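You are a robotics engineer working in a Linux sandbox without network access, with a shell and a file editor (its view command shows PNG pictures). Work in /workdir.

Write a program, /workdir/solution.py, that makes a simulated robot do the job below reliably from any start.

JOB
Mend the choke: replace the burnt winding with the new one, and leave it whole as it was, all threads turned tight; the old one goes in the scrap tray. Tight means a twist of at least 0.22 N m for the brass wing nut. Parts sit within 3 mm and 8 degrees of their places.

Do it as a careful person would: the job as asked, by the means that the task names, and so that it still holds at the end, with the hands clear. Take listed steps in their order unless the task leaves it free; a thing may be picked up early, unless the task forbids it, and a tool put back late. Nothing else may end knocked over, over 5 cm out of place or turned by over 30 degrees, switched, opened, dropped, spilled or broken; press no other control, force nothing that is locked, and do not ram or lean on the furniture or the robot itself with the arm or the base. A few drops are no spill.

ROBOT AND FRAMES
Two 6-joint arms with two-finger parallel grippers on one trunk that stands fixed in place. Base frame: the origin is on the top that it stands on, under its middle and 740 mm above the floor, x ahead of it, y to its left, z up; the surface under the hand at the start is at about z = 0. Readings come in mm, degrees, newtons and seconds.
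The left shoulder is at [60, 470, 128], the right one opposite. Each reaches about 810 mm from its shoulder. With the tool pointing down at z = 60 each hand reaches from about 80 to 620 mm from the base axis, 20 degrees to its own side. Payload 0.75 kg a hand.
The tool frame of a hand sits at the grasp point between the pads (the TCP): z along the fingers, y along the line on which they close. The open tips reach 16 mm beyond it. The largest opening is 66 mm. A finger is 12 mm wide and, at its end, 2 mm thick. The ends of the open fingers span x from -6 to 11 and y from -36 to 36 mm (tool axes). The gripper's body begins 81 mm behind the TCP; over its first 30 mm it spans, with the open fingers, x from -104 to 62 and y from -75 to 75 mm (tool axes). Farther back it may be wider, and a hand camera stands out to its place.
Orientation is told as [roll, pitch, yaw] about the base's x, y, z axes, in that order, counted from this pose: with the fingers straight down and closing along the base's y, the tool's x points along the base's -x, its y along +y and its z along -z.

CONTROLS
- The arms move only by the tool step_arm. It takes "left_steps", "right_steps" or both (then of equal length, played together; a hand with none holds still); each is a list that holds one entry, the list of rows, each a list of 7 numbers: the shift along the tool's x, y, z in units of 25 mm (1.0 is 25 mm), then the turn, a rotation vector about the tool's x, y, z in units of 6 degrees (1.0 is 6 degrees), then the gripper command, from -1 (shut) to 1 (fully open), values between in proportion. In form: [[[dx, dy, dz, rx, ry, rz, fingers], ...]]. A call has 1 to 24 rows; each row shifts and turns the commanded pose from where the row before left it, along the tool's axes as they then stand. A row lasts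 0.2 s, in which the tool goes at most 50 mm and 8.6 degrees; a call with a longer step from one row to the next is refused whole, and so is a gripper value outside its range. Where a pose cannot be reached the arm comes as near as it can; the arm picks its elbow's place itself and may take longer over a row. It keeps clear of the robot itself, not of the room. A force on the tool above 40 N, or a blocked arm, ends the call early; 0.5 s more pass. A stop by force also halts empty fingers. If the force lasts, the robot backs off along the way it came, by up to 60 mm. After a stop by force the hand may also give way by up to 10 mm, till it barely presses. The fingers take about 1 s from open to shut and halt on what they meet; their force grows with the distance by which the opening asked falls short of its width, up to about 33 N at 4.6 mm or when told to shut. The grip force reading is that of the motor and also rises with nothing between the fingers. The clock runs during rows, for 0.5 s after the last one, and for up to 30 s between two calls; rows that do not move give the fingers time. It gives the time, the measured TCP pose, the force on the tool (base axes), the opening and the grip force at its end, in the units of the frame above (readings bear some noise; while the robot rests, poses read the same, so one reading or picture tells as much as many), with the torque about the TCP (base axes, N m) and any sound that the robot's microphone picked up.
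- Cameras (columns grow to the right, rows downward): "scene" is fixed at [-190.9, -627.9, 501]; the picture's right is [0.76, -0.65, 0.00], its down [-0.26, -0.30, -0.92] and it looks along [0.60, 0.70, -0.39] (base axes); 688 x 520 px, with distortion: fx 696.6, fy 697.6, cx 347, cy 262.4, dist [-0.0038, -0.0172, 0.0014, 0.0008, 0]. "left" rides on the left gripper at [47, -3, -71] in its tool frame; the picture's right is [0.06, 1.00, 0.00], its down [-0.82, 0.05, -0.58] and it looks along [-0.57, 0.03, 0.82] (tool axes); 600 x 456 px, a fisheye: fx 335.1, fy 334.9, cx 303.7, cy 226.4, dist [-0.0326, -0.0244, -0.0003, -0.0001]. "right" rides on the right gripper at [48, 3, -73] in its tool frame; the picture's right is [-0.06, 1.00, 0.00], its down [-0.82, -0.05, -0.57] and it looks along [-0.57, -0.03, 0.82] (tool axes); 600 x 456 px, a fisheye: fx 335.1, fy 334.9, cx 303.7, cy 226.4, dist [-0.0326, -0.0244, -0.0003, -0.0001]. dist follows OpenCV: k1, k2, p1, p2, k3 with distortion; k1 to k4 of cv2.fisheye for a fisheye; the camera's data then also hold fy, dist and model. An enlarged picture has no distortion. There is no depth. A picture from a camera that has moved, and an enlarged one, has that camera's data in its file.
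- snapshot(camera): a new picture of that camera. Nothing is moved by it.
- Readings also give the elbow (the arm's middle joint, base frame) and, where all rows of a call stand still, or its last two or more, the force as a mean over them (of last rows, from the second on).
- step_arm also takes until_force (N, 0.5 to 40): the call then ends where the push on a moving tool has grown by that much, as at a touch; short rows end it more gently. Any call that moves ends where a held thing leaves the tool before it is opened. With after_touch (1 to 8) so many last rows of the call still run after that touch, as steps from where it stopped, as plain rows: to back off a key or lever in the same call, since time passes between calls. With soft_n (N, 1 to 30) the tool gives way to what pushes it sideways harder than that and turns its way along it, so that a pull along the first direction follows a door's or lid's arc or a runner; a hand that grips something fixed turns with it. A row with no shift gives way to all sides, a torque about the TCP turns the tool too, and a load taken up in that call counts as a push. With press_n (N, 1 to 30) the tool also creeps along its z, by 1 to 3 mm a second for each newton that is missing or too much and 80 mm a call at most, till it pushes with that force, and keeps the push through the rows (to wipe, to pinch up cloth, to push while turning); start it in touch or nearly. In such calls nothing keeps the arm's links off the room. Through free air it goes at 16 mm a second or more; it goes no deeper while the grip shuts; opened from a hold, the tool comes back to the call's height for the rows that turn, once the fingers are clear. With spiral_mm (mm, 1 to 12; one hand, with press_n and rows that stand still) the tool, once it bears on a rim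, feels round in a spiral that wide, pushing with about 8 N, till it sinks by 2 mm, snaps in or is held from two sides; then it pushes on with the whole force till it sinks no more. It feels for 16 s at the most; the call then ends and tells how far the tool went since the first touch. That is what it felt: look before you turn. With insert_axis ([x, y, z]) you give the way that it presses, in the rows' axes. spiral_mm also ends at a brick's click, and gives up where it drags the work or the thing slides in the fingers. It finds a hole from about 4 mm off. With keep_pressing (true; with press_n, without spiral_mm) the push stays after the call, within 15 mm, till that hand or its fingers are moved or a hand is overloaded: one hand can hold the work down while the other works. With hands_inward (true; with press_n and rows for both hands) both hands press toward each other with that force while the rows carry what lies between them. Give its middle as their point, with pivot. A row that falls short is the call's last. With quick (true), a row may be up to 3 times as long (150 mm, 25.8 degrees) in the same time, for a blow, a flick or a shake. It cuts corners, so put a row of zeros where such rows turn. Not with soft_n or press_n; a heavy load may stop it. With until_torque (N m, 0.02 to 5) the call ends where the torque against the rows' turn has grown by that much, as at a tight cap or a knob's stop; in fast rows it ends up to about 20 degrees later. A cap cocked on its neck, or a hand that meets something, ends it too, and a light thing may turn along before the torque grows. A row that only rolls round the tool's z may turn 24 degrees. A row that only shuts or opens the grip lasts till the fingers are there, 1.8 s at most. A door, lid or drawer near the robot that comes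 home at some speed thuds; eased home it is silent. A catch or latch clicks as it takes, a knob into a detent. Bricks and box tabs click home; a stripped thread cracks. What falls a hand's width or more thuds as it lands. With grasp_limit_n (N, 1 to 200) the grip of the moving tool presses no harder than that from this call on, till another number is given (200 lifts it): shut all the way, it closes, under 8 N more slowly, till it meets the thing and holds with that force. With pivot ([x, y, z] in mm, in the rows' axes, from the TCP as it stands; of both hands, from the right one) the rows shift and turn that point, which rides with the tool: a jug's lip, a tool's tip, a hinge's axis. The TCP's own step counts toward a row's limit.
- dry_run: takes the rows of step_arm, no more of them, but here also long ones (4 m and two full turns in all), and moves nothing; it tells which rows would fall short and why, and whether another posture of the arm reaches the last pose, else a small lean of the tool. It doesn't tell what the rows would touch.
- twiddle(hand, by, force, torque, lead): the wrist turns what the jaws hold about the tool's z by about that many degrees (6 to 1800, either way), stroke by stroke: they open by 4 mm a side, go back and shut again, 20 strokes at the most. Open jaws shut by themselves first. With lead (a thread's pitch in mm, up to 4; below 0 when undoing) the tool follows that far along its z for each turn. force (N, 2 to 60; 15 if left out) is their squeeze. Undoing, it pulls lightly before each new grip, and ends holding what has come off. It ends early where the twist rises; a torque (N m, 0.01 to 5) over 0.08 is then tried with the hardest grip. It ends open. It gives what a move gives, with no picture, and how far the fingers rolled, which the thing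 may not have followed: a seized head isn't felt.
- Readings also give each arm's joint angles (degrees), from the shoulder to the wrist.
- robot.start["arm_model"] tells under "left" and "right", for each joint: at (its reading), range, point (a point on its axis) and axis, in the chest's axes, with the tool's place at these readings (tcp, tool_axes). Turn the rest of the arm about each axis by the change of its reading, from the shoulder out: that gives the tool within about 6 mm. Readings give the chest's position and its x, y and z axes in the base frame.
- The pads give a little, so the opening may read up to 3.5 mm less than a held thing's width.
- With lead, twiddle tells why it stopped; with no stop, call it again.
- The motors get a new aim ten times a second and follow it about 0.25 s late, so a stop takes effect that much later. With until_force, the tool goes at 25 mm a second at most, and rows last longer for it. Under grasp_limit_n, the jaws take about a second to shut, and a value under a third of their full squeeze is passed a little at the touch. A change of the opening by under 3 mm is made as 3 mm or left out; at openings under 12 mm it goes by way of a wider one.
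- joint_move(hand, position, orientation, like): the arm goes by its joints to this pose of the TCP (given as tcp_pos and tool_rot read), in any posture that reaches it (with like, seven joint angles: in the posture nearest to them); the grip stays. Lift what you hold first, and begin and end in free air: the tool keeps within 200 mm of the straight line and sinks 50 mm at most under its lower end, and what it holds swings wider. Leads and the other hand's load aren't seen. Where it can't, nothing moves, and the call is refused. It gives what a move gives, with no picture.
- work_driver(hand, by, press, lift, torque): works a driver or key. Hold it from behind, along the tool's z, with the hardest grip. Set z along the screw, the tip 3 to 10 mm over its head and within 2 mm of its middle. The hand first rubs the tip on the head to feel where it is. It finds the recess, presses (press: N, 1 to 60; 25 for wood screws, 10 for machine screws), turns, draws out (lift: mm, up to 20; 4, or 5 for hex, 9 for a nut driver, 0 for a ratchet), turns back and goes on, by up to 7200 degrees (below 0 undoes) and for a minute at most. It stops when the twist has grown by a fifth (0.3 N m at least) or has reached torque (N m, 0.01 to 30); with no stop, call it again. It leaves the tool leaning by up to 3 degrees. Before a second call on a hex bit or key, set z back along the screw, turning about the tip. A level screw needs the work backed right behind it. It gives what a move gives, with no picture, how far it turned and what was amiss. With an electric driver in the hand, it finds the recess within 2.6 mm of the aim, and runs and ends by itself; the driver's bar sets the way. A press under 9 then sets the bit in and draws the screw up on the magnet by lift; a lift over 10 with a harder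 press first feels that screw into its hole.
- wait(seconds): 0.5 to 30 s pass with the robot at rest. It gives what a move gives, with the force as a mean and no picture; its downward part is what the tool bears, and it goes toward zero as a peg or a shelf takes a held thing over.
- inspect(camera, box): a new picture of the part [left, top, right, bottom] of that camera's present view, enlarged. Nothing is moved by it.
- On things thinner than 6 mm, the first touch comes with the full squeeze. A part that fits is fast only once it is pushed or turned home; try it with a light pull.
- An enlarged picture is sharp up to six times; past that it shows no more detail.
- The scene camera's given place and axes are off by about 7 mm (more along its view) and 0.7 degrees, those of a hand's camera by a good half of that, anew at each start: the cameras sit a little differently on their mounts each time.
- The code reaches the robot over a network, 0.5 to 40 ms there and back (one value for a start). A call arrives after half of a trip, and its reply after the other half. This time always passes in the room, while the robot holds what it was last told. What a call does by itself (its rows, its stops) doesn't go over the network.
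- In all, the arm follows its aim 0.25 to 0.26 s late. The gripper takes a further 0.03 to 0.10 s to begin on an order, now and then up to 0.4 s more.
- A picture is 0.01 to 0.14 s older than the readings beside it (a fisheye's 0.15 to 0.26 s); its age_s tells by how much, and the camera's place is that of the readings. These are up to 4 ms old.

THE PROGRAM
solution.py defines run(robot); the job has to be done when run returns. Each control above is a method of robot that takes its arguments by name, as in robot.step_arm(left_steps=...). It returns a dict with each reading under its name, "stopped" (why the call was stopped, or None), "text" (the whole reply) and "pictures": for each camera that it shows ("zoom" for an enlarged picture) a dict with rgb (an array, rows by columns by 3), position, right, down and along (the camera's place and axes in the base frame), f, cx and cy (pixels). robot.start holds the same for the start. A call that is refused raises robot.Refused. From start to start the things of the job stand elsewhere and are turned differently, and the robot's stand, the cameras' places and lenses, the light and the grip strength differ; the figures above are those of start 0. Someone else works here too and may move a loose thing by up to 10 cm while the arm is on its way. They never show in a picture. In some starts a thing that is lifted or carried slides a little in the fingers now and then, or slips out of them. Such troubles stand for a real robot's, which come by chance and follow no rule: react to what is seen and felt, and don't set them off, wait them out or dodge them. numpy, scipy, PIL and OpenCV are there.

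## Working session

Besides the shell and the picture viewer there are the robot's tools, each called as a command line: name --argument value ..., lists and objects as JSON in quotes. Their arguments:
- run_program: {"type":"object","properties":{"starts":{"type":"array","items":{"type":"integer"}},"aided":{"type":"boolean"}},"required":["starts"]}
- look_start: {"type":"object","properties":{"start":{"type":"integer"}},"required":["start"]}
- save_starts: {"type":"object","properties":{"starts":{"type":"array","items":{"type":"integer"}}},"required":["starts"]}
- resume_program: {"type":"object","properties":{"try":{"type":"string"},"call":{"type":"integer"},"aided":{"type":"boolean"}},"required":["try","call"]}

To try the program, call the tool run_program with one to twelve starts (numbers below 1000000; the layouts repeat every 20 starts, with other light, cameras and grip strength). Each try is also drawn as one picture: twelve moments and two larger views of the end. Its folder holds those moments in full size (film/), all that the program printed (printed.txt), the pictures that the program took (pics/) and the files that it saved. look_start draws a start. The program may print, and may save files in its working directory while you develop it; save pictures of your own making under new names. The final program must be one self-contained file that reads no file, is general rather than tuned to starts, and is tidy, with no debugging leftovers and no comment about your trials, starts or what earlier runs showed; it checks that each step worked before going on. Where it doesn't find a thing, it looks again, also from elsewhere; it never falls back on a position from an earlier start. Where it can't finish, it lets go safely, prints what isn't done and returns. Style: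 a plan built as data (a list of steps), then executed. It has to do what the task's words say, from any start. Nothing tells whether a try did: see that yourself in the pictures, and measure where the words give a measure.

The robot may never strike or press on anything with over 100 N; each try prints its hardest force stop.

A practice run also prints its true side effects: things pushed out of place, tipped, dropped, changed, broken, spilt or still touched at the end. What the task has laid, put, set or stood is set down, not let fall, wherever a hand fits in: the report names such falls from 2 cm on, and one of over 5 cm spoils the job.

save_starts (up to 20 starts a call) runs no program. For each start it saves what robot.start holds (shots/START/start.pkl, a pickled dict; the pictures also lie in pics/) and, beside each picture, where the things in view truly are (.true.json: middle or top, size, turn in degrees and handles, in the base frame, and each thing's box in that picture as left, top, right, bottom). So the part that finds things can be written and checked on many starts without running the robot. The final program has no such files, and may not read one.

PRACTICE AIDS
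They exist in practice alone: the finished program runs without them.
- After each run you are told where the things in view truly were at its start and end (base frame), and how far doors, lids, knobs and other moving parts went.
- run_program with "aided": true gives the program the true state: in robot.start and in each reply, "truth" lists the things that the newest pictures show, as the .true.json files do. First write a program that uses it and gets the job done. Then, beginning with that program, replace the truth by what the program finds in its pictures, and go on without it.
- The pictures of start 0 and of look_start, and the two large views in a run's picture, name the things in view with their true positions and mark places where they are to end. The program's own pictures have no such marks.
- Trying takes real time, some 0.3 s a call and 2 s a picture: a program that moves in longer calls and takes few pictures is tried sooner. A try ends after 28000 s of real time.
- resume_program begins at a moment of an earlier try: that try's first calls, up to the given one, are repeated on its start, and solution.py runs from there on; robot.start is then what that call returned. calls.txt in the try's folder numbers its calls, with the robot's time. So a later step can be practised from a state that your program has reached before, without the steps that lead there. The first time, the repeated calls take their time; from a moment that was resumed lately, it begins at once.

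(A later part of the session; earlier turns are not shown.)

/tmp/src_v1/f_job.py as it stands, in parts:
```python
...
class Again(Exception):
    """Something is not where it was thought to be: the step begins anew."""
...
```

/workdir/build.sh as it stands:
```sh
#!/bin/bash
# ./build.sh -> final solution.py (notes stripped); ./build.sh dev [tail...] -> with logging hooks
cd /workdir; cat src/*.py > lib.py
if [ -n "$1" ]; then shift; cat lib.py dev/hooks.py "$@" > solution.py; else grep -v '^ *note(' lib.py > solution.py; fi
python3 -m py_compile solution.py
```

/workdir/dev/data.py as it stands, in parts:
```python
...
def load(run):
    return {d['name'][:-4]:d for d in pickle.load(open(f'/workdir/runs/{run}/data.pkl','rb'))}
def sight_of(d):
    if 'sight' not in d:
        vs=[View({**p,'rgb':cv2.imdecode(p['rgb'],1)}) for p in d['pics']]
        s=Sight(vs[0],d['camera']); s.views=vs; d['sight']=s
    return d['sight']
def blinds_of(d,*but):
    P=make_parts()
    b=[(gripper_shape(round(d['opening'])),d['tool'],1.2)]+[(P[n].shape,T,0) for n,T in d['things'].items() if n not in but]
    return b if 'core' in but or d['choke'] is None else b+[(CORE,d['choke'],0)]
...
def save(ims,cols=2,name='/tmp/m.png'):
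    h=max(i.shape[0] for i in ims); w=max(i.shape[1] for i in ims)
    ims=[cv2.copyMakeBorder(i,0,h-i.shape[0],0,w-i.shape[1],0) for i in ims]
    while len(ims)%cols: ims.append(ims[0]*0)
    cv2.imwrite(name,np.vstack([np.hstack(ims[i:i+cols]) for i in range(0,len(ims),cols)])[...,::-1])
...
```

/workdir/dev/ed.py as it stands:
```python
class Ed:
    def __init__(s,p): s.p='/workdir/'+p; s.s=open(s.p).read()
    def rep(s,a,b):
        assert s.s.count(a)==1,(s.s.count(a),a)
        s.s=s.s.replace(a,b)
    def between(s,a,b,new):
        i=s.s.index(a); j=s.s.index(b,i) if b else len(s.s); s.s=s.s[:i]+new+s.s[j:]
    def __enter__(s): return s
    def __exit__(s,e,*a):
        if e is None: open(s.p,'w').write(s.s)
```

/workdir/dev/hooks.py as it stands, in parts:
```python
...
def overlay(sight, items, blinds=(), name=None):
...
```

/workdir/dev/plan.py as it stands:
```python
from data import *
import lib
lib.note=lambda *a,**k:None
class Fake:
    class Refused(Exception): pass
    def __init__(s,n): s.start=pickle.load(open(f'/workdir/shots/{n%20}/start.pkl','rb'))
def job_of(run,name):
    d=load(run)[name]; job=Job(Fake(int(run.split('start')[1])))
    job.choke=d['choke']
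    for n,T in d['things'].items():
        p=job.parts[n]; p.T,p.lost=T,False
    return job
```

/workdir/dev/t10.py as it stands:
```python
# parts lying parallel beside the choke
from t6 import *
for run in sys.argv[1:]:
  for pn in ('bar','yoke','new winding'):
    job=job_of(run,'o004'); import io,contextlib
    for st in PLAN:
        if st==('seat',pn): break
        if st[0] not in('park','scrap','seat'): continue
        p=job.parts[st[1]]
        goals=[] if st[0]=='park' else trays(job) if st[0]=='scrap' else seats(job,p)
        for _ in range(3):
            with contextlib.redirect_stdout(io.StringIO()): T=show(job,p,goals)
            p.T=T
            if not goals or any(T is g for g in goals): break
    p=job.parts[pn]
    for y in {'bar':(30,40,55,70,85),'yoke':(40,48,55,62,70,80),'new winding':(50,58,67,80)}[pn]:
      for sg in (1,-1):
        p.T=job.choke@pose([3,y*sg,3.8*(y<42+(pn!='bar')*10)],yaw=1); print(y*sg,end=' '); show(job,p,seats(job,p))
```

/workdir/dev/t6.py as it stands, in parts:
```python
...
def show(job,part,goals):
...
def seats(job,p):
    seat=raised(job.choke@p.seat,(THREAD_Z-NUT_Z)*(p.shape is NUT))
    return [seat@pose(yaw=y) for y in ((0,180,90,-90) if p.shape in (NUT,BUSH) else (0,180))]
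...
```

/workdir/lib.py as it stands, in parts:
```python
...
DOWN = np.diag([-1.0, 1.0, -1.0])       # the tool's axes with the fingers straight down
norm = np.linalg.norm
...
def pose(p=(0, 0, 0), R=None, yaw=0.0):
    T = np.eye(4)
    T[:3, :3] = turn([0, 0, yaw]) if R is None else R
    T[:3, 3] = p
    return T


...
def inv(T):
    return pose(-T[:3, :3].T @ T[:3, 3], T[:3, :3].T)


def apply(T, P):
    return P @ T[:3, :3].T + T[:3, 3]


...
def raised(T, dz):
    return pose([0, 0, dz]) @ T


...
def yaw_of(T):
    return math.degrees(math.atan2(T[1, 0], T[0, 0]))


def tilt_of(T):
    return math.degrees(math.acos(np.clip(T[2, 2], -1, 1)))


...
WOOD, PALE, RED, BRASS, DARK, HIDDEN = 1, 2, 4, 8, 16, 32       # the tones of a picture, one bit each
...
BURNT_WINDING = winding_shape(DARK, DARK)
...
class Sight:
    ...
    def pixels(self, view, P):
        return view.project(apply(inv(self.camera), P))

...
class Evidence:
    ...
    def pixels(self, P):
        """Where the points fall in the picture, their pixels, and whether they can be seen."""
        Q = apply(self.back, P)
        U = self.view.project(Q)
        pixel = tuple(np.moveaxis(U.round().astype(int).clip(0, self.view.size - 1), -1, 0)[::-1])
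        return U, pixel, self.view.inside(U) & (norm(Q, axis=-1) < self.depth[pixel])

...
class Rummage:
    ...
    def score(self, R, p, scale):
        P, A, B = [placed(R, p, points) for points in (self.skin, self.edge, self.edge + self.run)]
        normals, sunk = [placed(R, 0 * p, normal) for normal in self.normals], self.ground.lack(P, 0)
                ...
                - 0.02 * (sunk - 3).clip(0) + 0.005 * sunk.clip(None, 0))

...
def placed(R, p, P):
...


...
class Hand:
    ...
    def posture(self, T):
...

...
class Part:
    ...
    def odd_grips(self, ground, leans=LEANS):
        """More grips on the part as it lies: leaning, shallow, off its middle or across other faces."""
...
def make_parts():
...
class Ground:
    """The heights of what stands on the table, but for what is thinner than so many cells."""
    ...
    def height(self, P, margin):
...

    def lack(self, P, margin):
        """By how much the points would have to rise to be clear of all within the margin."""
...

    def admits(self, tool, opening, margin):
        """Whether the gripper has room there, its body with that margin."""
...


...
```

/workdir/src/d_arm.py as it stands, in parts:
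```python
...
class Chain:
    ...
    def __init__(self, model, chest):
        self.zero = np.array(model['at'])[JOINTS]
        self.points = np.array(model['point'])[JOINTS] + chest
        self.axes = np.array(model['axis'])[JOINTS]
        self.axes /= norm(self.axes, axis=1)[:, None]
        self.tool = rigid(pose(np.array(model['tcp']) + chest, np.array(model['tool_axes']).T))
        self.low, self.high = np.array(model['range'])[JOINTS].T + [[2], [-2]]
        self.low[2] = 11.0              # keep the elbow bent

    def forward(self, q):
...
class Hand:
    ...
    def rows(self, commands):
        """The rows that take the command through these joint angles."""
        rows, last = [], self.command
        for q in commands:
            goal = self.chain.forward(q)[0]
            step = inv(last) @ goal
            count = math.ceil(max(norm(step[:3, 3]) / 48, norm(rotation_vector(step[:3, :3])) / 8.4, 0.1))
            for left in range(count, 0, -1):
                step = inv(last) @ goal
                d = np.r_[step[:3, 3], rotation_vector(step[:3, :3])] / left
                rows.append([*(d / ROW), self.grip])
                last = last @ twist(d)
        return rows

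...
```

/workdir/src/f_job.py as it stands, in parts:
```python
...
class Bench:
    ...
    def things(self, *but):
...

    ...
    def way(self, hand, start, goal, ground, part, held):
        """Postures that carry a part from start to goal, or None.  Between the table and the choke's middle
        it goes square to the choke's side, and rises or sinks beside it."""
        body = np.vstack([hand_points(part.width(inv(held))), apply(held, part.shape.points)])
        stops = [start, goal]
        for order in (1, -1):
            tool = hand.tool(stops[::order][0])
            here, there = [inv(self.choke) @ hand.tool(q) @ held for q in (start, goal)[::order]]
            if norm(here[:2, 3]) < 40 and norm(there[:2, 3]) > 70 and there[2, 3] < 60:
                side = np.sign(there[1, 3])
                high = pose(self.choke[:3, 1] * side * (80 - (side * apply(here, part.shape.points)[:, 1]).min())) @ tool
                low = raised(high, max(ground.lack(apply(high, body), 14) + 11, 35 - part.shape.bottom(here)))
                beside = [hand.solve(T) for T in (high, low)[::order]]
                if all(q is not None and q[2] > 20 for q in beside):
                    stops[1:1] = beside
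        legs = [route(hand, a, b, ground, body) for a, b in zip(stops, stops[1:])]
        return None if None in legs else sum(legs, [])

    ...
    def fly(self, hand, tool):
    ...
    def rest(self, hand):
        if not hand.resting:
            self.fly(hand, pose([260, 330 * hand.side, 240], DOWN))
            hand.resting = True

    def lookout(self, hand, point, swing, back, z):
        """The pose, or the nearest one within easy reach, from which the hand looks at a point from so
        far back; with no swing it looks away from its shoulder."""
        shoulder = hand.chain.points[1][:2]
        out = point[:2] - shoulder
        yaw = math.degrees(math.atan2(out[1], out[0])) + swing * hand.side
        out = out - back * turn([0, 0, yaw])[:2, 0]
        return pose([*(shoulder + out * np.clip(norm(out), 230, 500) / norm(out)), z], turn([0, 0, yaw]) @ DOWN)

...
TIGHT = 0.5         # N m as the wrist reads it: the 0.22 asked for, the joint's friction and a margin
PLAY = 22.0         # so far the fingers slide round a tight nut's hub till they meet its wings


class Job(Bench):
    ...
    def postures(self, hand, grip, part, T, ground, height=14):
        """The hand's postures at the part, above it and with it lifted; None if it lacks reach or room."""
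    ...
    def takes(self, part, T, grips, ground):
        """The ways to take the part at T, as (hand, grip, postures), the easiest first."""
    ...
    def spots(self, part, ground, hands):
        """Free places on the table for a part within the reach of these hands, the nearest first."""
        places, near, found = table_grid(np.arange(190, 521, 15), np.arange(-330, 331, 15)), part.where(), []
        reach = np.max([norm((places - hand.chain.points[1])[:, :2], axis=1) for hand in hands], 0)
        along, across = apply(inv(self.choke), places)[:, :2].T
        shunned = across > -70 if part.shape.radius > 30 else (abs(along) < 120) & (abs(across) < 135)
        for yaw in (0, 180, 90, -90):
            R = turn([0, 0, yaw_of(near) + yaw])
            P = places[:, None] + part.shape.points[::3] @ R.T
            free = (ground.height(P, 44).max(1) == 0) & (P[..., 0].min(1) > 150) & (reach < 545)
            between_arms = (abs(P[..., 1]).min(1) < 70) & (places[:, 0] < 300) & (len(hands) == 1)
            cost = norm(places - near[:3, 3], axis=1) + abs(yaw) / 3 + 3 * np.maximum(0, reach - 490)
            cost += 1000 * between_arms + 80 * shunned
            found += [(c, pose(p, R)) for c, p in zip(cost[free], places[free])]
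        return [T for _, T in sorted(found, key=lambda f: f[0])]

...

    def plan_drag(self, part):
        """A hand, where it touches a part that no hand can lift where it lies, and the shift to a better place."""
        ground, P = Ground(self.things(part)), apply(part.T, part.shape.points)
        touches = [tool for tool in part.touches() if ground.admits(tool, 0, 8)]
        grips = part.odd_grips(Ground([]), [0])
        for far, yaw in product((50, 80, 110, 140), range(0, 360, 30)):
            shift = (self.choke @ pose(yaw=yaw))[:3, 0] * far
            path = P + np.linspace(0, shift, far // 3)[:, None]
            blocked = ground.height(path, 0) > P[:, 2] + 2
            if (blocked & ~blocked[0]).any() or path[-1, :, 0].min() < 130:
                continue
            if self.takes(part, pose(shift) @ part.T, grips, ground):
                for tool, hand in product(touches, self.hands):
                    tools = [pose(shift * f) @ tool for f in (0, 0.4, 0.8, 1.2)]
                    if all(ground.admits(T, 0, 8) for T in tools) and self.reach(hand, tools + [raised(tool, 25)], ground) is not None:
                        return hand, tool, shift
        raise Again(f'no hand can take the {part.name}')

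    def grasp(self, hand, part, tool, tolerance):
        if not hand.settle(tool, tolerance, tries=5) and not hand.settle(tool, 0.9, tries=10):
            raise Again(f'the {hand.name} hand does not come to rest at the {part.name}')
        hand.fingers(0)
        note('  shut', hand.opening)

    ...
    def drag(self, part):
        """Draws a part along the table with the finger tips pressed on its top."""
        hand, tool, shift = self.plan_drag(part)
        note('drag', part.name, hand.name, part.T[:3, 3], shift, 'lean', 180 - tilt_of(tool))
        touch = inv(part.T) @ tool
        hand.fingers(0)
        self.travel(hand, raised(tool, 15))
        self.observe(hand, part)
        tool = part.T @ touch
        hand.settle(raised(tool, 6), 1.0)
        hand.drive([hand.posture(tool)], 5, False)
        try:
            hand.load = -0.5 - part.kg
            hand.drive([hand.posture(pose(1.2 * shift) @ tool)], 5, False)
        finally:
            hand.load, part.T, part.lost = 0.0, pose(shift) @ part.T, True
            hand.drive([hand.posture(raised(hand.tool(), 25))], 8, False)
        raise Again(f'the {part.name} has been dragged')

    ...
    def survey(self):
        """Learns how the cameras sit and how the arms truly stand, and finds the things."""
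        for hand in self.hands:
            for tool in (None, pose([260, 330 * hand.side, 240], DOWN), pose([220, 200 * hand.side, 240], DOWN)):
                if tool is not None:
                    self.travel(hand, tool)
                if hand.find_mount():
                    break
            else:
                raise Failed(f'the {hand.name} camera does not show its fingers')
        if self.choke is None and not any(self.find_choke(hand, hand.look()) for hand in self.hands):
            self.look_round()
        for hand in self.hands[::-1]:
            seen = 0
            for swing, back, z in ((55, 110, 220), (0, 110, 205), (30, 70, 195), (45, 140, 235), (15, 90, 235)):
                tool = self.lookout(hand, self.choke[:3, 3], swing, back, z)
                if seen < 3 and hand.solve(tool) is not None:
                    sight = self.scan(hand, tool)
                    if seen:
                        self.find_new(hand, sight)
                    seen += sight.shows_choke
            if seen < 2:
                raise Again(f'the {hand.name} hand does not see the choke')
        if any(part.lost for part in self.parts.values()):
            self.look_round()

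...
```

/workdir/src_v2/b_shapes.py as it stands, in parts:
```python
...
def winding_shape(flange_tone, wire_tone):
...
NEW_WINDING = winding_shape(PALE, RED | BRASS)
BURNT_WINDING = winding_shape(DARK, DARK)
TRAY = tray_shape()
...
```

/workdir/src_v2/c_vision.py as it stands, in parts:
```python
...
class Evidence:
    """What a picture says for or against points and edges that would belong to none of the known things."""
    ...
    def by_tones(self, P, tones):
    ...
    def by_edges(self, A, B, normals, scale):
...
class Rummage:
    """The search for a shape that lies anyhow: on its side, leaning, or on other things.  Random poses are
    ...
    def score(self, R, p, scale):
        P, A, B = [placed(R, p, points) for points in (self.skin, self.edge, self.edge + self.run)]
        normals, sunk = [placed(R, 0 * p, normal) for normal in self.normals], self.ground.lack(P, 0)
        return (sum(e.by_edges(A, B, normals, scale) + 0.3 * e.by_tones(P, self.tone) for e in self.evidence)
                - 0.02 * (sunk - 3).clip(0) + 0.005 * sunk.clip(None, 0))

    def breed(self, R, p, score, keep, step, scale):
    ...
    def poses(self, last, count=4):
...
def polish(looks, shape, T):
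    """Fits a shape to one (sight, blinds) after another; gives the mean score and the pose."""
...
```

```bash
cd /workdir; python3 - <<'E'
import sys; sys.path.insert(0,'dev')
from ed import Ed
with Ed('src/c_vision.py') as e:
    e.rep("""        return (sum(e.by_edges(A, B, normals, scale) + 0.3 * e.by_tones(P, self.tone) for e in self.evidence)
                - 0.02 * (sunk - 3).clip(0) + 0.005 * sunk.clip(None, 0))
""", """        at_robots_feet = (p[:, 0] < 100) | (np.hypot(p[:, 0] - 60, abs(p[:, 1]) - 470) < 170)
        return (sum(e.by_edges(A, B, normals, scale) + 0.3 * e.by_tones(P, self.tone) for e in self.evidence)
                - 0.02 * (sunk - 3).clip(0) + 0.005 * sunk.clip(None, 0) - len(self.evidence) * at_robots_feet)
""")
with Ed('src/d_arm.py') as e:
    e.rep("        self.low[2] = 11.0              # keep the elbow bent\n", "        self.low[1:3] = -21.0, 11.0     # keep the elbow bent, and off the wall behind it\n")
with Ed('src/f_job.py') as e:
    e.rep("self.fly(hand, pose([260, 330 * hand.side, 240], DOWN))", "self.fly(hand, pose([340, 360 * hand.side, 230], DOWN))")
    e.rep("np.clip(norm(out), 230, 500)", "np.clip(norm(out), 285, 500)")
    e.rep("(None, pose([260, 330 * hand.side, 240], DOWN), pose([220, 200 * hand.side, 240], DOWN))", "(None, pose([340, 360 * hand.side, 230], DOWN), pose([220, 200 * hand.side, 230], DOWN))")
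    e.rep("""        reach = np.max([norm((places - hand.chain.points[1])[:, :2], axis=1) for hand in hands], 0)
""", """        reaches = [norm((places - hand.chain.points[1])[:, :2], axis=1) for hand in hands]
        reach, cramped = np.max(reaches, 0), np.min(reaches, 0) < 270
""")
    e.rep("& (reach < 545)", "& (reach < 545) & ~cramped")
E
./build.sh; cat > dev/t8.py <<'E'
from plan import *
import time
lib.note=lambda *a,**k: print(*a) if 'rummage' in a[0] else None
P=make_parts(); ims=[]
for arg in sys.argv[1:]:
    if 'start' in arg: L=pickle.load(open(f'/workdir/runs/{arg}/looks.pkl','rb')); continue
    D=L[int(arg)]; d=D[0]; pn=d['part']; sh=P[pn].shape
    E=[Evidence(sight_of(d),blinds_of(d,pn)) for d in D]
    F=Rummage(E,sh,Ground([(a,b) for a,b,_ in blinds_of(d,pn)[1:]],5)).poses(d['last'])
    for T in F: print('   ',polish([(sight_of(d),blinds_of(d,pn)) for d in D],sh,T)[0],apply(T,sh.middle).round(),'yaw %.0f tilt %.0f'%(yaw_of(T),tilt_of(T)))
    ims+=[overlay(sight_of(d),[(sh,F[0])],blinds_of(d,pn))[:456] for d in D[:3]]
save(ims,3)
E
cd dev; python3 t8.py 023_start65 15
```

```text
  rummage [0.21 0.21 0.2  0.2 ] [[ 307. -316.   36.]
 [ 312. -318.   34.]
 [ 311. -325.   30.]
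 [ 309. -319.   38.]]
    0.2239324291801917 [ 307. -316.   36.] yaw 34 tilt 35
    0.16046570116542005 [ 312. -318.   34.] yaw 152 tilt 41
    0.21867554519019197 [ 311. -325.   30.] yaw 172 tilt 38
    0.2667186715333301 [ 309. -319.   38.] yaw 54 tilt 38
```

View /tmp/m.png

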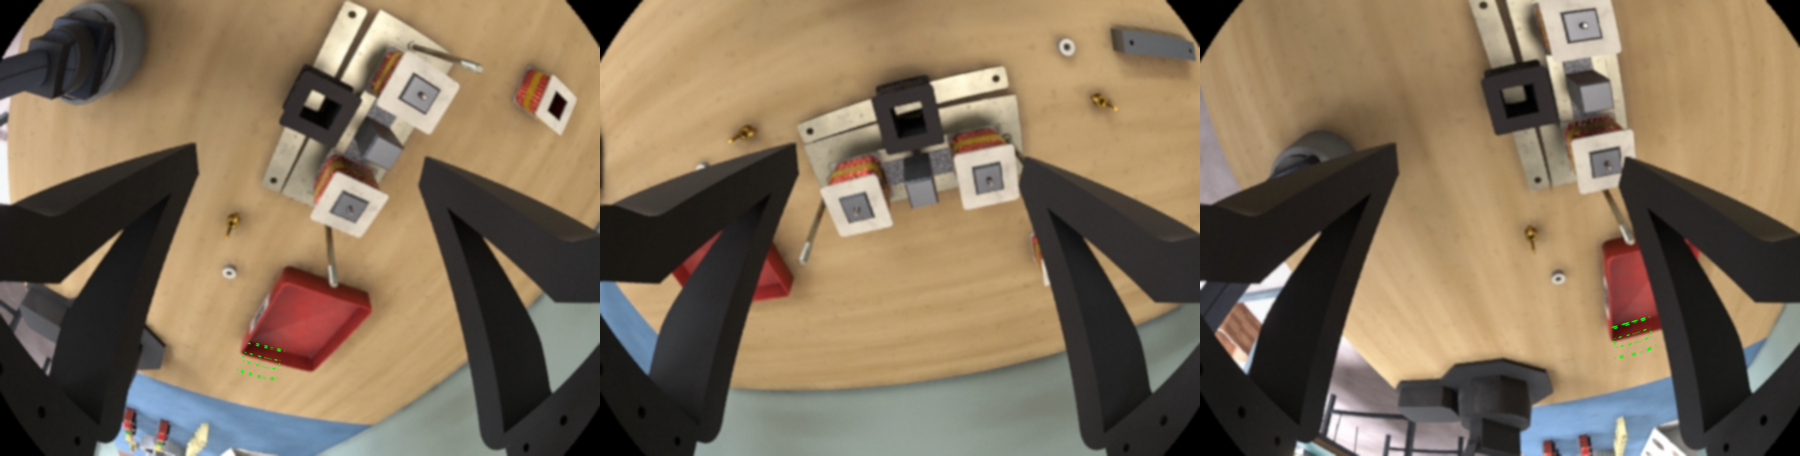

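```bash
cd /workdir/dev; cat > /tmp/u.py <<'E'
import sys; sys.path.insert(0,'/workdir/dev')
from plan import *
L=pickle.load(open('/workdir/runs/023_start65/looks.pkl','rb')); D=L[15]; d=D[0]; pn=d['part']; sh=BURNT_WINDING
E=[Evidence(sight_of(d),blinds_of(d,pn)) for d in D]
G=Ground([(a,b) for a,b,_ in blinds_of(d,pn)[1:]],5); R=Rummage(E,sh,G)
T=d['choke']@inv(pose([270,19,0],yaw=-90))@pose([217,23,9],yaw=-91)
s,T=polish([(sight_of(d),blinds_of(d,pn)) for d in D],sh,T); print(s,T[:3,3],d['last'][:3,3])
r,p=T[None,:3,:3],apply(T,sh.middle)[None]
print([R.score(r,p,k) for k in range(3)], G.lack(placed(r,p,R.skin),0))
P,A,B=[placed(r,p,x) for x in (R.skin,R.edge,R.edge+R.run)]; N=[placed(r,0*p,n) for n in R.normals]
for e in E: print(e.by_tones(P,R.tone),e.by_edges(A,B,N,1),e.pixels(P)[2].mean())
pal=np.zeros((33,3),np.uint8); pal[1]=200,160,100; pal[2]=220,220,220; pal[4]=200,0,0; pal[8]=255,255,0; pal[16]=30,30,30
save([pal[e.tones]//(1+e.known[...,None]).astype(np.uint8) for e in E]+[overlay(sight_of(d),[(sh,T)],blinds_of(d,pn))[:456] for d in D],3)
E
python3 /tmp/u.py
```

```text
0.7386306142685386 [231.86  36.55   7.31] [221.28  36.53  84.66]
[array([1.13]), array([0.92]), array([0.74])] [4.35]
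[-0.21] [0.51] 1.0
[-0.46] [0.35] 1.0
[-0.37] [0.4] 1.0
```

View /tmp/m.png

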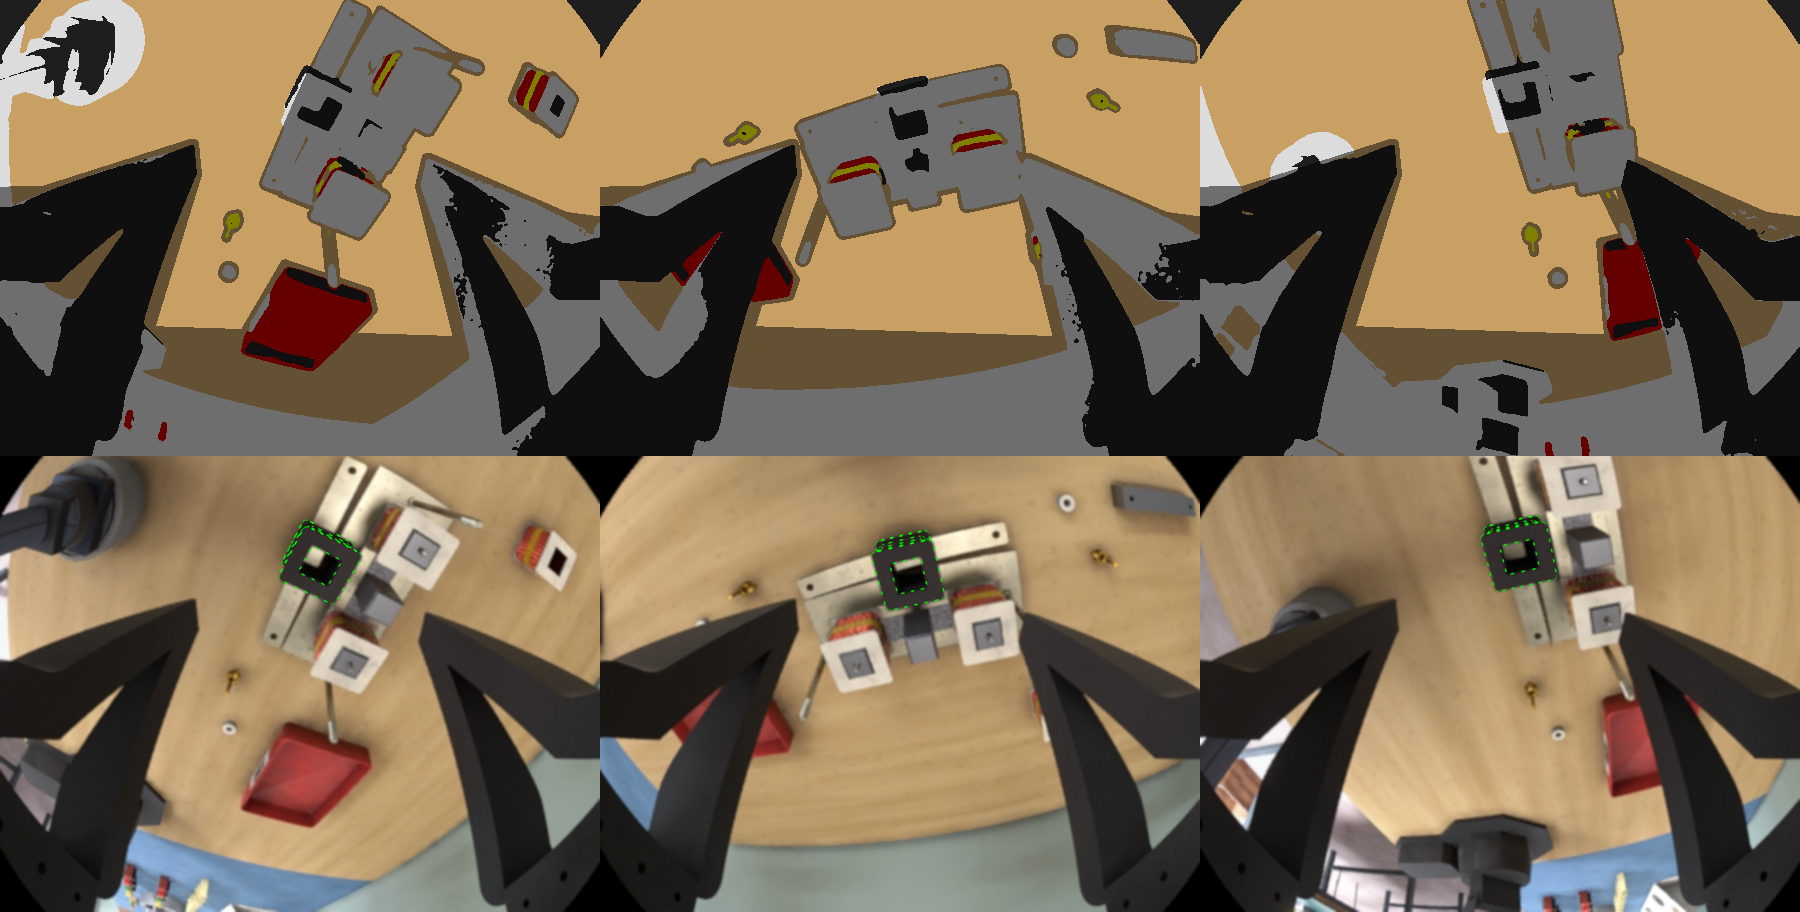

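```bash
cd /workdir; python3 - <<'E'
import pickle,numpy as np
np.set_printoptions(precision=2,suppress=True,linewidth=200)
C=pickle.load(open('runs/023_start65/calls.pkl','rb'))
for i in range(816,828):
    k,kw,r=C[i]
    if k=='step_arm':
        rows=np.array(list(kw.values())[0][0])
        print(i+1,len(rows),r['t'],r['right_tcp_pos'],r['right_tool_rot'],r['right_joint angles'],r['right_force'],r['stopped'] and r['stopped'][:20])
        if r['stopped'] and i<823: print(rows[:6,:6]*[25,25,25,6,6,6])
E
```

```text
817 4 1448.8 [356.8, -33.6, 38.5] [-3.7, 1.5, -97.6] [54.3, 40.5, 0.0, 65.0, 4.1, 75.0, 150.7] [-3.4, -5.9, -7.2] None
820 24 1454.9 [358.7, -1.0, 108.6] [3.6, 2.9, 19.7] [55.8, 45.8, 0.0, 41.8, 4.7, 92.7, 36.4] [-8.7, -13.1, -8.1] None
821 24 1460.2 [356.4, 15.7, 103.6] [4.6, -0.7, 84.2] [57.1, 54.1, 0.0, 26.9, 4.4, 100.5, -26.4] [16.1, 23.7, -4.3] None
822 13 1461.1 [346.4, 13.0, 73.0] [5.9, 2.2, 84.0] [57.8, 54.2, 0.0, 32.8, 4.4, 97.7, -25.7] [-5.7, -9.6, -6.3] stopped in row 3 (ri
[[ 1.15 11.33  0.   -0.05 -0.01  0.1 ]
 [ 1.62 16.09  0.75 -0.1   0.04  0.16]
 [ 1.65 16.06  1.08 -0.12  0.07  0.16]
 [ 1.69 16.05  1.22 -0.13  0.08  0.17]
 [ 1.48 16.73  1.29 -0.33  0.02  0.17]
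 [ 1.8  16.03  1.38 -0.13  0.1   0.17]]
823 20 1462.3 [343.0, 10.8, 68.7] [6.7, 3.1, 82.9] [57.8, 53.9, 0.0, 34.2, 4.8, 97.6, -24.5] [-5.7, -7.1, -4.9] stopped in row 4 (ri
[[ -0.6    7.24 -37.97   1.39  -3.56   0.15]
 [  3.43   6.    -9.04   0.07  -0.18   1.22]
 [  5.04   8.42 -12.8    0.09  -0.25   1.74]
 [  5.23   8.22 -12.75   0.07  -0.24   1.74]
 [  6.11   8.25 -12.73   0.    -0.04   1.74]
 [  5.63   7.82 -12.71   0.06  -0.24   1.74]]
824 21 1463.5 [337.5, 8.5, 60.3] [7.1, 4.3, 82.0] [58.2, 53.5, 0.0, 36.6, 4.8, 96.7, -23.3] [-11.3, -16.2, -6.5] stopped in row 3 (ri
825 21 1464.7 [331.9, 3.5, 50.2] [7.7, 6.1, 81.4] [58.4, 53.2, 0.0, 39.3, 4.8, 96.2, -22.5] [-9.9, -14.8, -7.4] stopped in row 4 (ri
826 23 1469.8 [247.3, -36.6, 233.5] [4.3, -1.2, 60.9] [64.8, 22.9, 0.0, 57.3, 4.3, 98.4, 4.5] [0.8, 0.4, -5.9] None
828 17 1474.2 [259.0, 18.3, 127.0] [4.1, -1.7, 81.3] [66.2, 36.2, 0.0, 55.5, 4.3, 87.8, -15.4] [-2.4, -5.1, -7.5] None
```

```bash
cd /workdir; python3 - <<'E'
import sys; sys.path.insert(0,'dev')
from ed import Ed
with Ed('src/b_shapes.py') as e:
    e.rep("winding_shape(DARK, DARK)", "winding_shape(DARK | PALE, DARK | PALE)")
with Ed('src/d_arm.py') as e:
    e.rep("""        \"\"\"The rows that take the command through these joint angles.\"\"\"""", """        \"\"\"The rows that take the command through these joint angles, gently to the first of them.\"\"\"""")
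    e.rep("max(norm(step[:3, 3]) / 48, ", "max(norm(step[:3, 3]) / (48 if rows else 14), ")
with Ed('src/f_job.py') as e:
    e.rep("q is not None and q[2] > 20 for q in beside", "q is not None and q[2] > 20 + 40 * part.kg for q in beside")
E
./build.sh; cd dev; python3 t8.py 023_start65 15; cat > /tmp/u.py <<'E'
import sys; sys.path.insert(0,'/workdir/dev')
from t6 import *
job=job_of('023_start63','o058'); part=job.parts['bar']; part.T=load('023_start63')['o058']['T']; part.lost=False
print({p.name:(inv(job.choke)@p.T)[:3,3].round() for p in job.parts.values()})
ground, P = Ground(job.things(part)), apply(part.T, part.shape.points)
touches = [tool for tool in part.touches() if ground.admits(tool, 0, 8)]
print(len(touches),[(h.name,(inv(job.choke)@t)[:3,3].round(),round(180-tilt_of(t))) for t in touches for h in job.hands if job.reach(h,[t,raised(t,25)],ground) is not None])
grips = part.odd_grips(Ground([]), [0])
for far, yaw in product((50, 80, 110, 140), range(0, 360, 30)):
    shift = (job.choke @ pose(yaw=yaw))[:3, 0] * far
    path = P + np.linspace(0, shift, far // 3)[:, None]
    blocked = ground.height(path, 0) > P[:, 2] + 2
    if not (blocked & ~blocked[0]).any(): print(far,yaw,len(job.takes(part, pose(shift) @ part.T, grips, ground)),len(job.takes(part, pose(shift) @ part.T, part.odd_grips(Ground([])), ground)))
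E
python3 /tmp/u.py
```

```text
  rummage [1.42 1.36 1.22 1.18] [[232.  37.  34.]
 [231.  37.  34.]
 [232.  33.  38.]
 [241.  36.  39.]]
    0.7336261744644899 [232.  37.  34.] yaw -93 tilt 4
    0.675934277866679 [231.  37.  34.] yaw 176 tilt 2
    0.7262003769704284 [232.  33.  38.] yaw -92 tilt 20
    0.6368293973700127 [241.  36.  39.] yaw 178 tilt 24
{'tray': array([272.,  62.,  -2.]), 'new winding': array([-58., 101.,   1.]), 'burnt winding': array([ 0.,  0., 26.]), 'yoke': array([ 0.,  0., 74.]), 'bar': array([-2., 33.,  4.]), 'left bush': array([-159.,   75.,    2.]), 'left nut': array([-191.,  -31.,    3.]), 'right bush': array([227., -65.,   0.]), 'right nut': array([152., -81.,   0.])}
21 [('left', array([-2., 43., 27.]), 24), ('left', array([-2., 49., 27.]), 24), ('left', array([-2., 43., 29.]), 24), ('left', array([-102.,   33.,   23.]), 44), ('left', array([-102.,   39.,   23.]), 44), ('left', array([-97.,  33.,  27.]), 44), ('left', array([-97.,  39.,  27.]), 44), ('left', array([-97.,  27.,  27.]), 44)]
50 30 0 0
50 150 0 0
```

```bash
cd /workdir; python3 - <<'E'
import sys; sys.path.insert(0,'dev')
from ed import Ed
with Ed('src/f_job.py') as e:
    e.between("    def plan_drag(", "    def grasp(", '''    def plan_drag(self, part):
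        """A hand, where it touches a part that no hand can lift where it lies, and the shift to a better place."""
        ground, P = Ground(self.things(part)), part.shape.points
        P = apply(part.T, P.clip(P.min(0) + [3, 3, 0], P.max(0) - [3, 3, 0]))
        touches = [tool for tool in part.touches() if ground.admits(tool, 0, 8)]
        for leans, far, yaw in product(([0], [24, -24]), range(50, 171, 30), range(0, 360, 30)):
            shift = (self.choke @ pose(yaw=yaw))[:3, 0] * far
            path = P + np.linspace(0, shift, far // 3)[:, None]
            blocked = ground.height(path, 0) > P[:, 2] + 2
            if (blocked & ~blocked[0]).any() or path[-1, :, 0].min() < 130:
                continue
            if self.takes(part, pose(shift) @ part.T, part.odd_grips(Ground([]), leans), ground):
                for tool, hand in product(touches, self.hands):
                    tools = [pose(step) @ tool for step in np.linspace(0, shift * (1 + LAG / far), far // 20 + 2)]
                    if all(ground.admits(T, 0, 8) for T in tools) and self.reach(hand, tools + [raised(tool, 25)], ground) is not None:
                        return hand, tool, shift
        raise Again(f'no hand can take the {part.name}')

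''')
    e.rep("hand.posture(pose(1.2 * shift) @ tool)", "hand.posture(pose(shift * (1 + LAG / norm(shift))) @ tool)")
    e.rep("""PLAY = 22.0         # so far the fingers slide round a tight nut's hub till they meet its wings
""","""PLAY = 22.0         # so far the fingers slide round a tight nut's hub till they meet its wings
LAG = 10.0          # so far a dragged part stays behind the hand's command
""")
E
./build.sh; cd dev; cat > /tmp/u.py <<'E'
import sys; sys.path.insert(0,'/workdir/dev')
from t6 import *
for o,pn in (('o058','bar'),('o062','yoke')):
    job=job_of('023_start63',o); part=job.parts[pn]; part.T=load('023_start63')[o]['T']; part.lost=False
    show(job,part,seats(job,part))
E
python3 /tmp/u.py; timeout 500 python3 t10.py 020_start47 020_start52 2>&1 | cut -c1-130 | grep -cE "no hand"; cat t12.py
```

```text
DRAG bar            left from [392.  67.   4.] to [390. 207.   4.] yaw -89 slant 1 lean 44 -> 44 0.2s
DRAG yoke [416.  61.  12.] no hand can take the yoke 0.1s
0
from t6 import *
import io,contextlib,re
runs=['016_start%d'%s for s in (41,42,43,44,45,46,50)]+['020_start%d'%s for s in (47,48,49,51,52,53,54,55,56,57,58,59)]+['021_start60']
for run in runs[int(sys.argv[1])::2]:
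    f=io.StringIO(); job=job_of(run,'o004'); c=job.choke[:2,3].round()
    with contextlib.redirect_stdout(f): whole(job)
    L=f.getvalue().strip().split('\n'); out=[]
    for l in L:
        m=re.match(r'(.{14}) (\w+) from .* to \[(.*)\] yaw \S+ slant (\S+) lean (\S+) -> (\S+)',l)
        if not m or 'DRAG' in l: out.append('!!'+l); continue
        x,y,z=map(float,m[3].split())
        if z<1: out.append('%s(%s %d,%d%s)'%(''.join(w[:2] for w in m[1].split()),m[2][0],x,y,'' if int(m[5])<5 else ' lean'+m[5]))
    print(run[-2:],c,len(L),' '.join(out))
```

```bash
cd /workdir/dev; (timeout 560 python3 t12.py 0 > /tmp/a.txt 2>&1 &  timeout 560 python3 t12.py 1 > /tmp/b.txt 2>&1; wait); cat /tmp/a.txt /tmp/b.txt | sort | cut -c1-230
```

```text
41 [369.  62.] 15 lenu(l 430,225) lebu(l 295,225) rinu(r 295,-105) ribu(r 235,-90) ba(l 220,180) yo(l 295,330) buwi(l 205,0)
42 [374.  70.] 15 lenu(l 445,225) lebu(l 295,255) rinu(r 295,-90) ribu(r 310,-165) ba(l 295,330) yo(l 220,90) buwi(l 205,0)
43 [357.  62.] 15 lenu(l 415,225) lebu(l 280,225) rinu(r 280,-105) ribu(r 220,-90) ba(l 205,180) yo(l 490,255) buwi(l 205,0)
44 [364.  67.] 15 lenu(l 310,240) lebu(l 250,210) rinu(r 280,-90) ribu(r 220,-90) ba(l 190,225) yo(l 385,285) buwi(l 205,0)
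45 [283.  31.] 14 lenu(l 220,195) lebu(l 370,225) rinu(r 205,-120) ribu(r 220,-195) ba(l 295,285) yo(l 445,300)
46 [364.  81.] 15 lenu(l 280,240) lebu(l 220,165) rinu(r 295,-90) ribu(r 235,-105) ba(l 370,330) yo(l 475,135) buwi(l 205,0)
47 [377.  75.] 15 lenu(l 310,240) lebu(l 250,210) rinu(r 295,-90) ribu(r 310,-165) ba(l 190,225) yo(l 520,300) buwi(l 205,0)
48 [368.  60.] 15 lenu(l 430,225) lebu(l 295,225) rinu(r 295,-105) ribu(r 235,-90) ba(l 220,180) yo(l 295,330) buwi(l 205,0)
49 [355.  53.] 15 lenu(l 430,210) lebu(l 250,180) rinu(r 280,-105) ribu(r 220,-90) ba(l 190,195) yo(l 280,300) buwi(l 205,0)
50 [325.  32.] 14 lenu(l 235,180) lebu(l 385,195) rinu(r 265,-135) ribu(r 190,-90) ba(l 310,285) yo(l 430,75)
51 [361.  72.] 15 lenu(l 430,240) lebu(l 250,195) rinu(r 280,-90) ribu(r 220,-90) ba(l 190,210) yo(l 505,270) buwi(l 205,0)
52 [352. -40.] 15 lenu(l 280,120) lebu(l 220,90) rinu(r 280,-195) ribu(r 220,-165) ba(r 520,-300) yo(r 460,-120) newi(l 205,0)
53 [369.  62.] 16 lenu(l 430,225) lebu(l 295,225) rinu(r 295,-90) ribu(r 235,-105) ba(l 220,180) yo(l 505,270) buwi(l 205,0) newi(l 295,330 lean34)
54 [325.  29.] 14 lenu(l 325,225) lebu(l 250,195) rinu(r 250,-135) ribu(r 190,-90) ba(l 190,210) yo(l 400,300)
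55 [375.  73.] 17 lenu(l 295,225) lebu(l 445,240) rinu(r 310,-90) ribu(r 250,-90) ba(l 220,180) yo(l 370,300) buwi(l 205,0) rinu(r 310,-90) rinu(r 310,-90) rinu(r 310,-90)
56 [380.  87.] 7 lenu(l 310,255) lebu(l 250,210) rinu(l 235,90 lean12) ribu(l 205,165 lean12) ba(l 505,225) yo(l 220,15) !!DRAG burnt winding [380.  87.  26.] no hand can take the burnt winding 0.3s
57 [310.  24.] 14 lenu(l 235,180) lebu(l 400,210) rinu(r 235,-135) ribu(r 235,-210) ba(l 310,270) yo(l 475,240)
58 [361.  75.] 15 lenu(l 445,225) lebu(l 250,210) rinu(r 280,-90) ribu(r 220,-90) ba(l 190,225) yo(l 520,300) buwi(l 205,0)
59 [382.  59.] 15 lenu(l 295,210) lebu(l 235,150) rinu(r 325,-105) ribu(r 250,-90) ba(l 280,285) yo(l 445,330) buwi(l 220,0)
60 [304.  -6.] 14 lenu(l 235,150) lebu(l 385,150) rinu(r 235,-165) ribu(r 415,-135) ba(r 490,-240) yo(l 235,225)
```

```bash
cd /workdir; python3 - <<'E'
import sys; sys.path.insert(0,'dev')
from ed import Ed
with Ed('src/f_job.py') as e:
    e.rep(" & ~cramped", "")
    e.rep("cost += 1000 * between_arms + 80 * shunned", "cost += 1000 * between_arms + 80 * shunned + 150 * cramped")
E
./build.sh; cd dev; cat > /tmp/u.py <<'E'
import sys; sys.path.insert(0,'/workdir/dev')
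from t6 import *
import json
for n in range(20):
    t=json.load(open(glob.glob(f'/workdir/shots/{n}/pics/*scene.true.json')[0])) if 0 else None
job=job_of('020_start53','o004'); p=job.parts['new winding']; print(p.T[:3,3],yaw_of(p.T))
h=job.hands[0]; h.chain.low[1]=-40
for g in p.grips:
    print(job.postures(h,g,p,p.T,Ground(job.things(p))))
E
python3 /tmp/u.py; grep -h "found new winding" ../runs/0{16,20,21}*/log.txt | sed 's/.* at \[/[/' | cut -c1-40 | sort -k2 -n | awk '{print}' | head -40 | tr '\n' ';'
```

```text
[535.01  52.95   2.03] -170.85137025847388
None
None
[462.3  50.5   0.4] yaw -112.2 tilt 0.3;[535.  53.   2.] yaw -170.9 tilt 0.2;[535.1  54.    2. ] yaw 10.8 tilt 1.0;[437.4  62.4   3. ] yaw -86.2 tilt 0.3;[405.2 110.2   1.3] yaw -9.8 tilt 1.8;[404.6 110.8   0.2] yaw 169.8 tilt 2.0;[415.6 113.   -1. ] yaw -78.8 tilt 4.9;[483.1 114.4  -2.5] yaw -111.7 tilt 0.9;[458.  120.7  -1. ] yaw -19.1 tilt 0.5;[461.1 124.7  -5.4] yaw 71.1 tilt 0.5;[399.8 129.8   0.8] yaw -10.2 tilt 0.3;[502.2 135.9  -4.7] yaw -90.4 tilt 1.0;[490.9 137.1  -1.2] yaw 8.7 tilt 1.3;[432.6 160.7  -2.9] yaw 4.5 tilt 0.6;[235.5 180.8  -1.9] yaw -113.7 tilt 0.4;[470.  182.7  -3.3] yaw -75.3 tilt 0.9;[491.8 193.5  -0. ] yaw -94.9 tilt 0.6;[481.9 201.3  -0.1] yaw 4.1 tilt 0.5;[351.1 238.2   0.1] yaw -24.9 tilt 2.6;[427.7 249.8   2.3] yaw -165.2 tilt 0.4;[490.  261.7   0.3] yaw -89.5 tilt 0.3;[485.  281.2   1.2] yaw -98.4 tilt 0.2;[416.8 283.3   2.1] yaw -97.4 tilt 0.5;[276.7 295.1   1.3] yaw -89.8 tilt 1.0;[527.8 330.5   0.3] yaw -58.4 tilt 0.5;
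```

```bash
cd /workdir; ./build.sh dev
```

```text
(no output)
```

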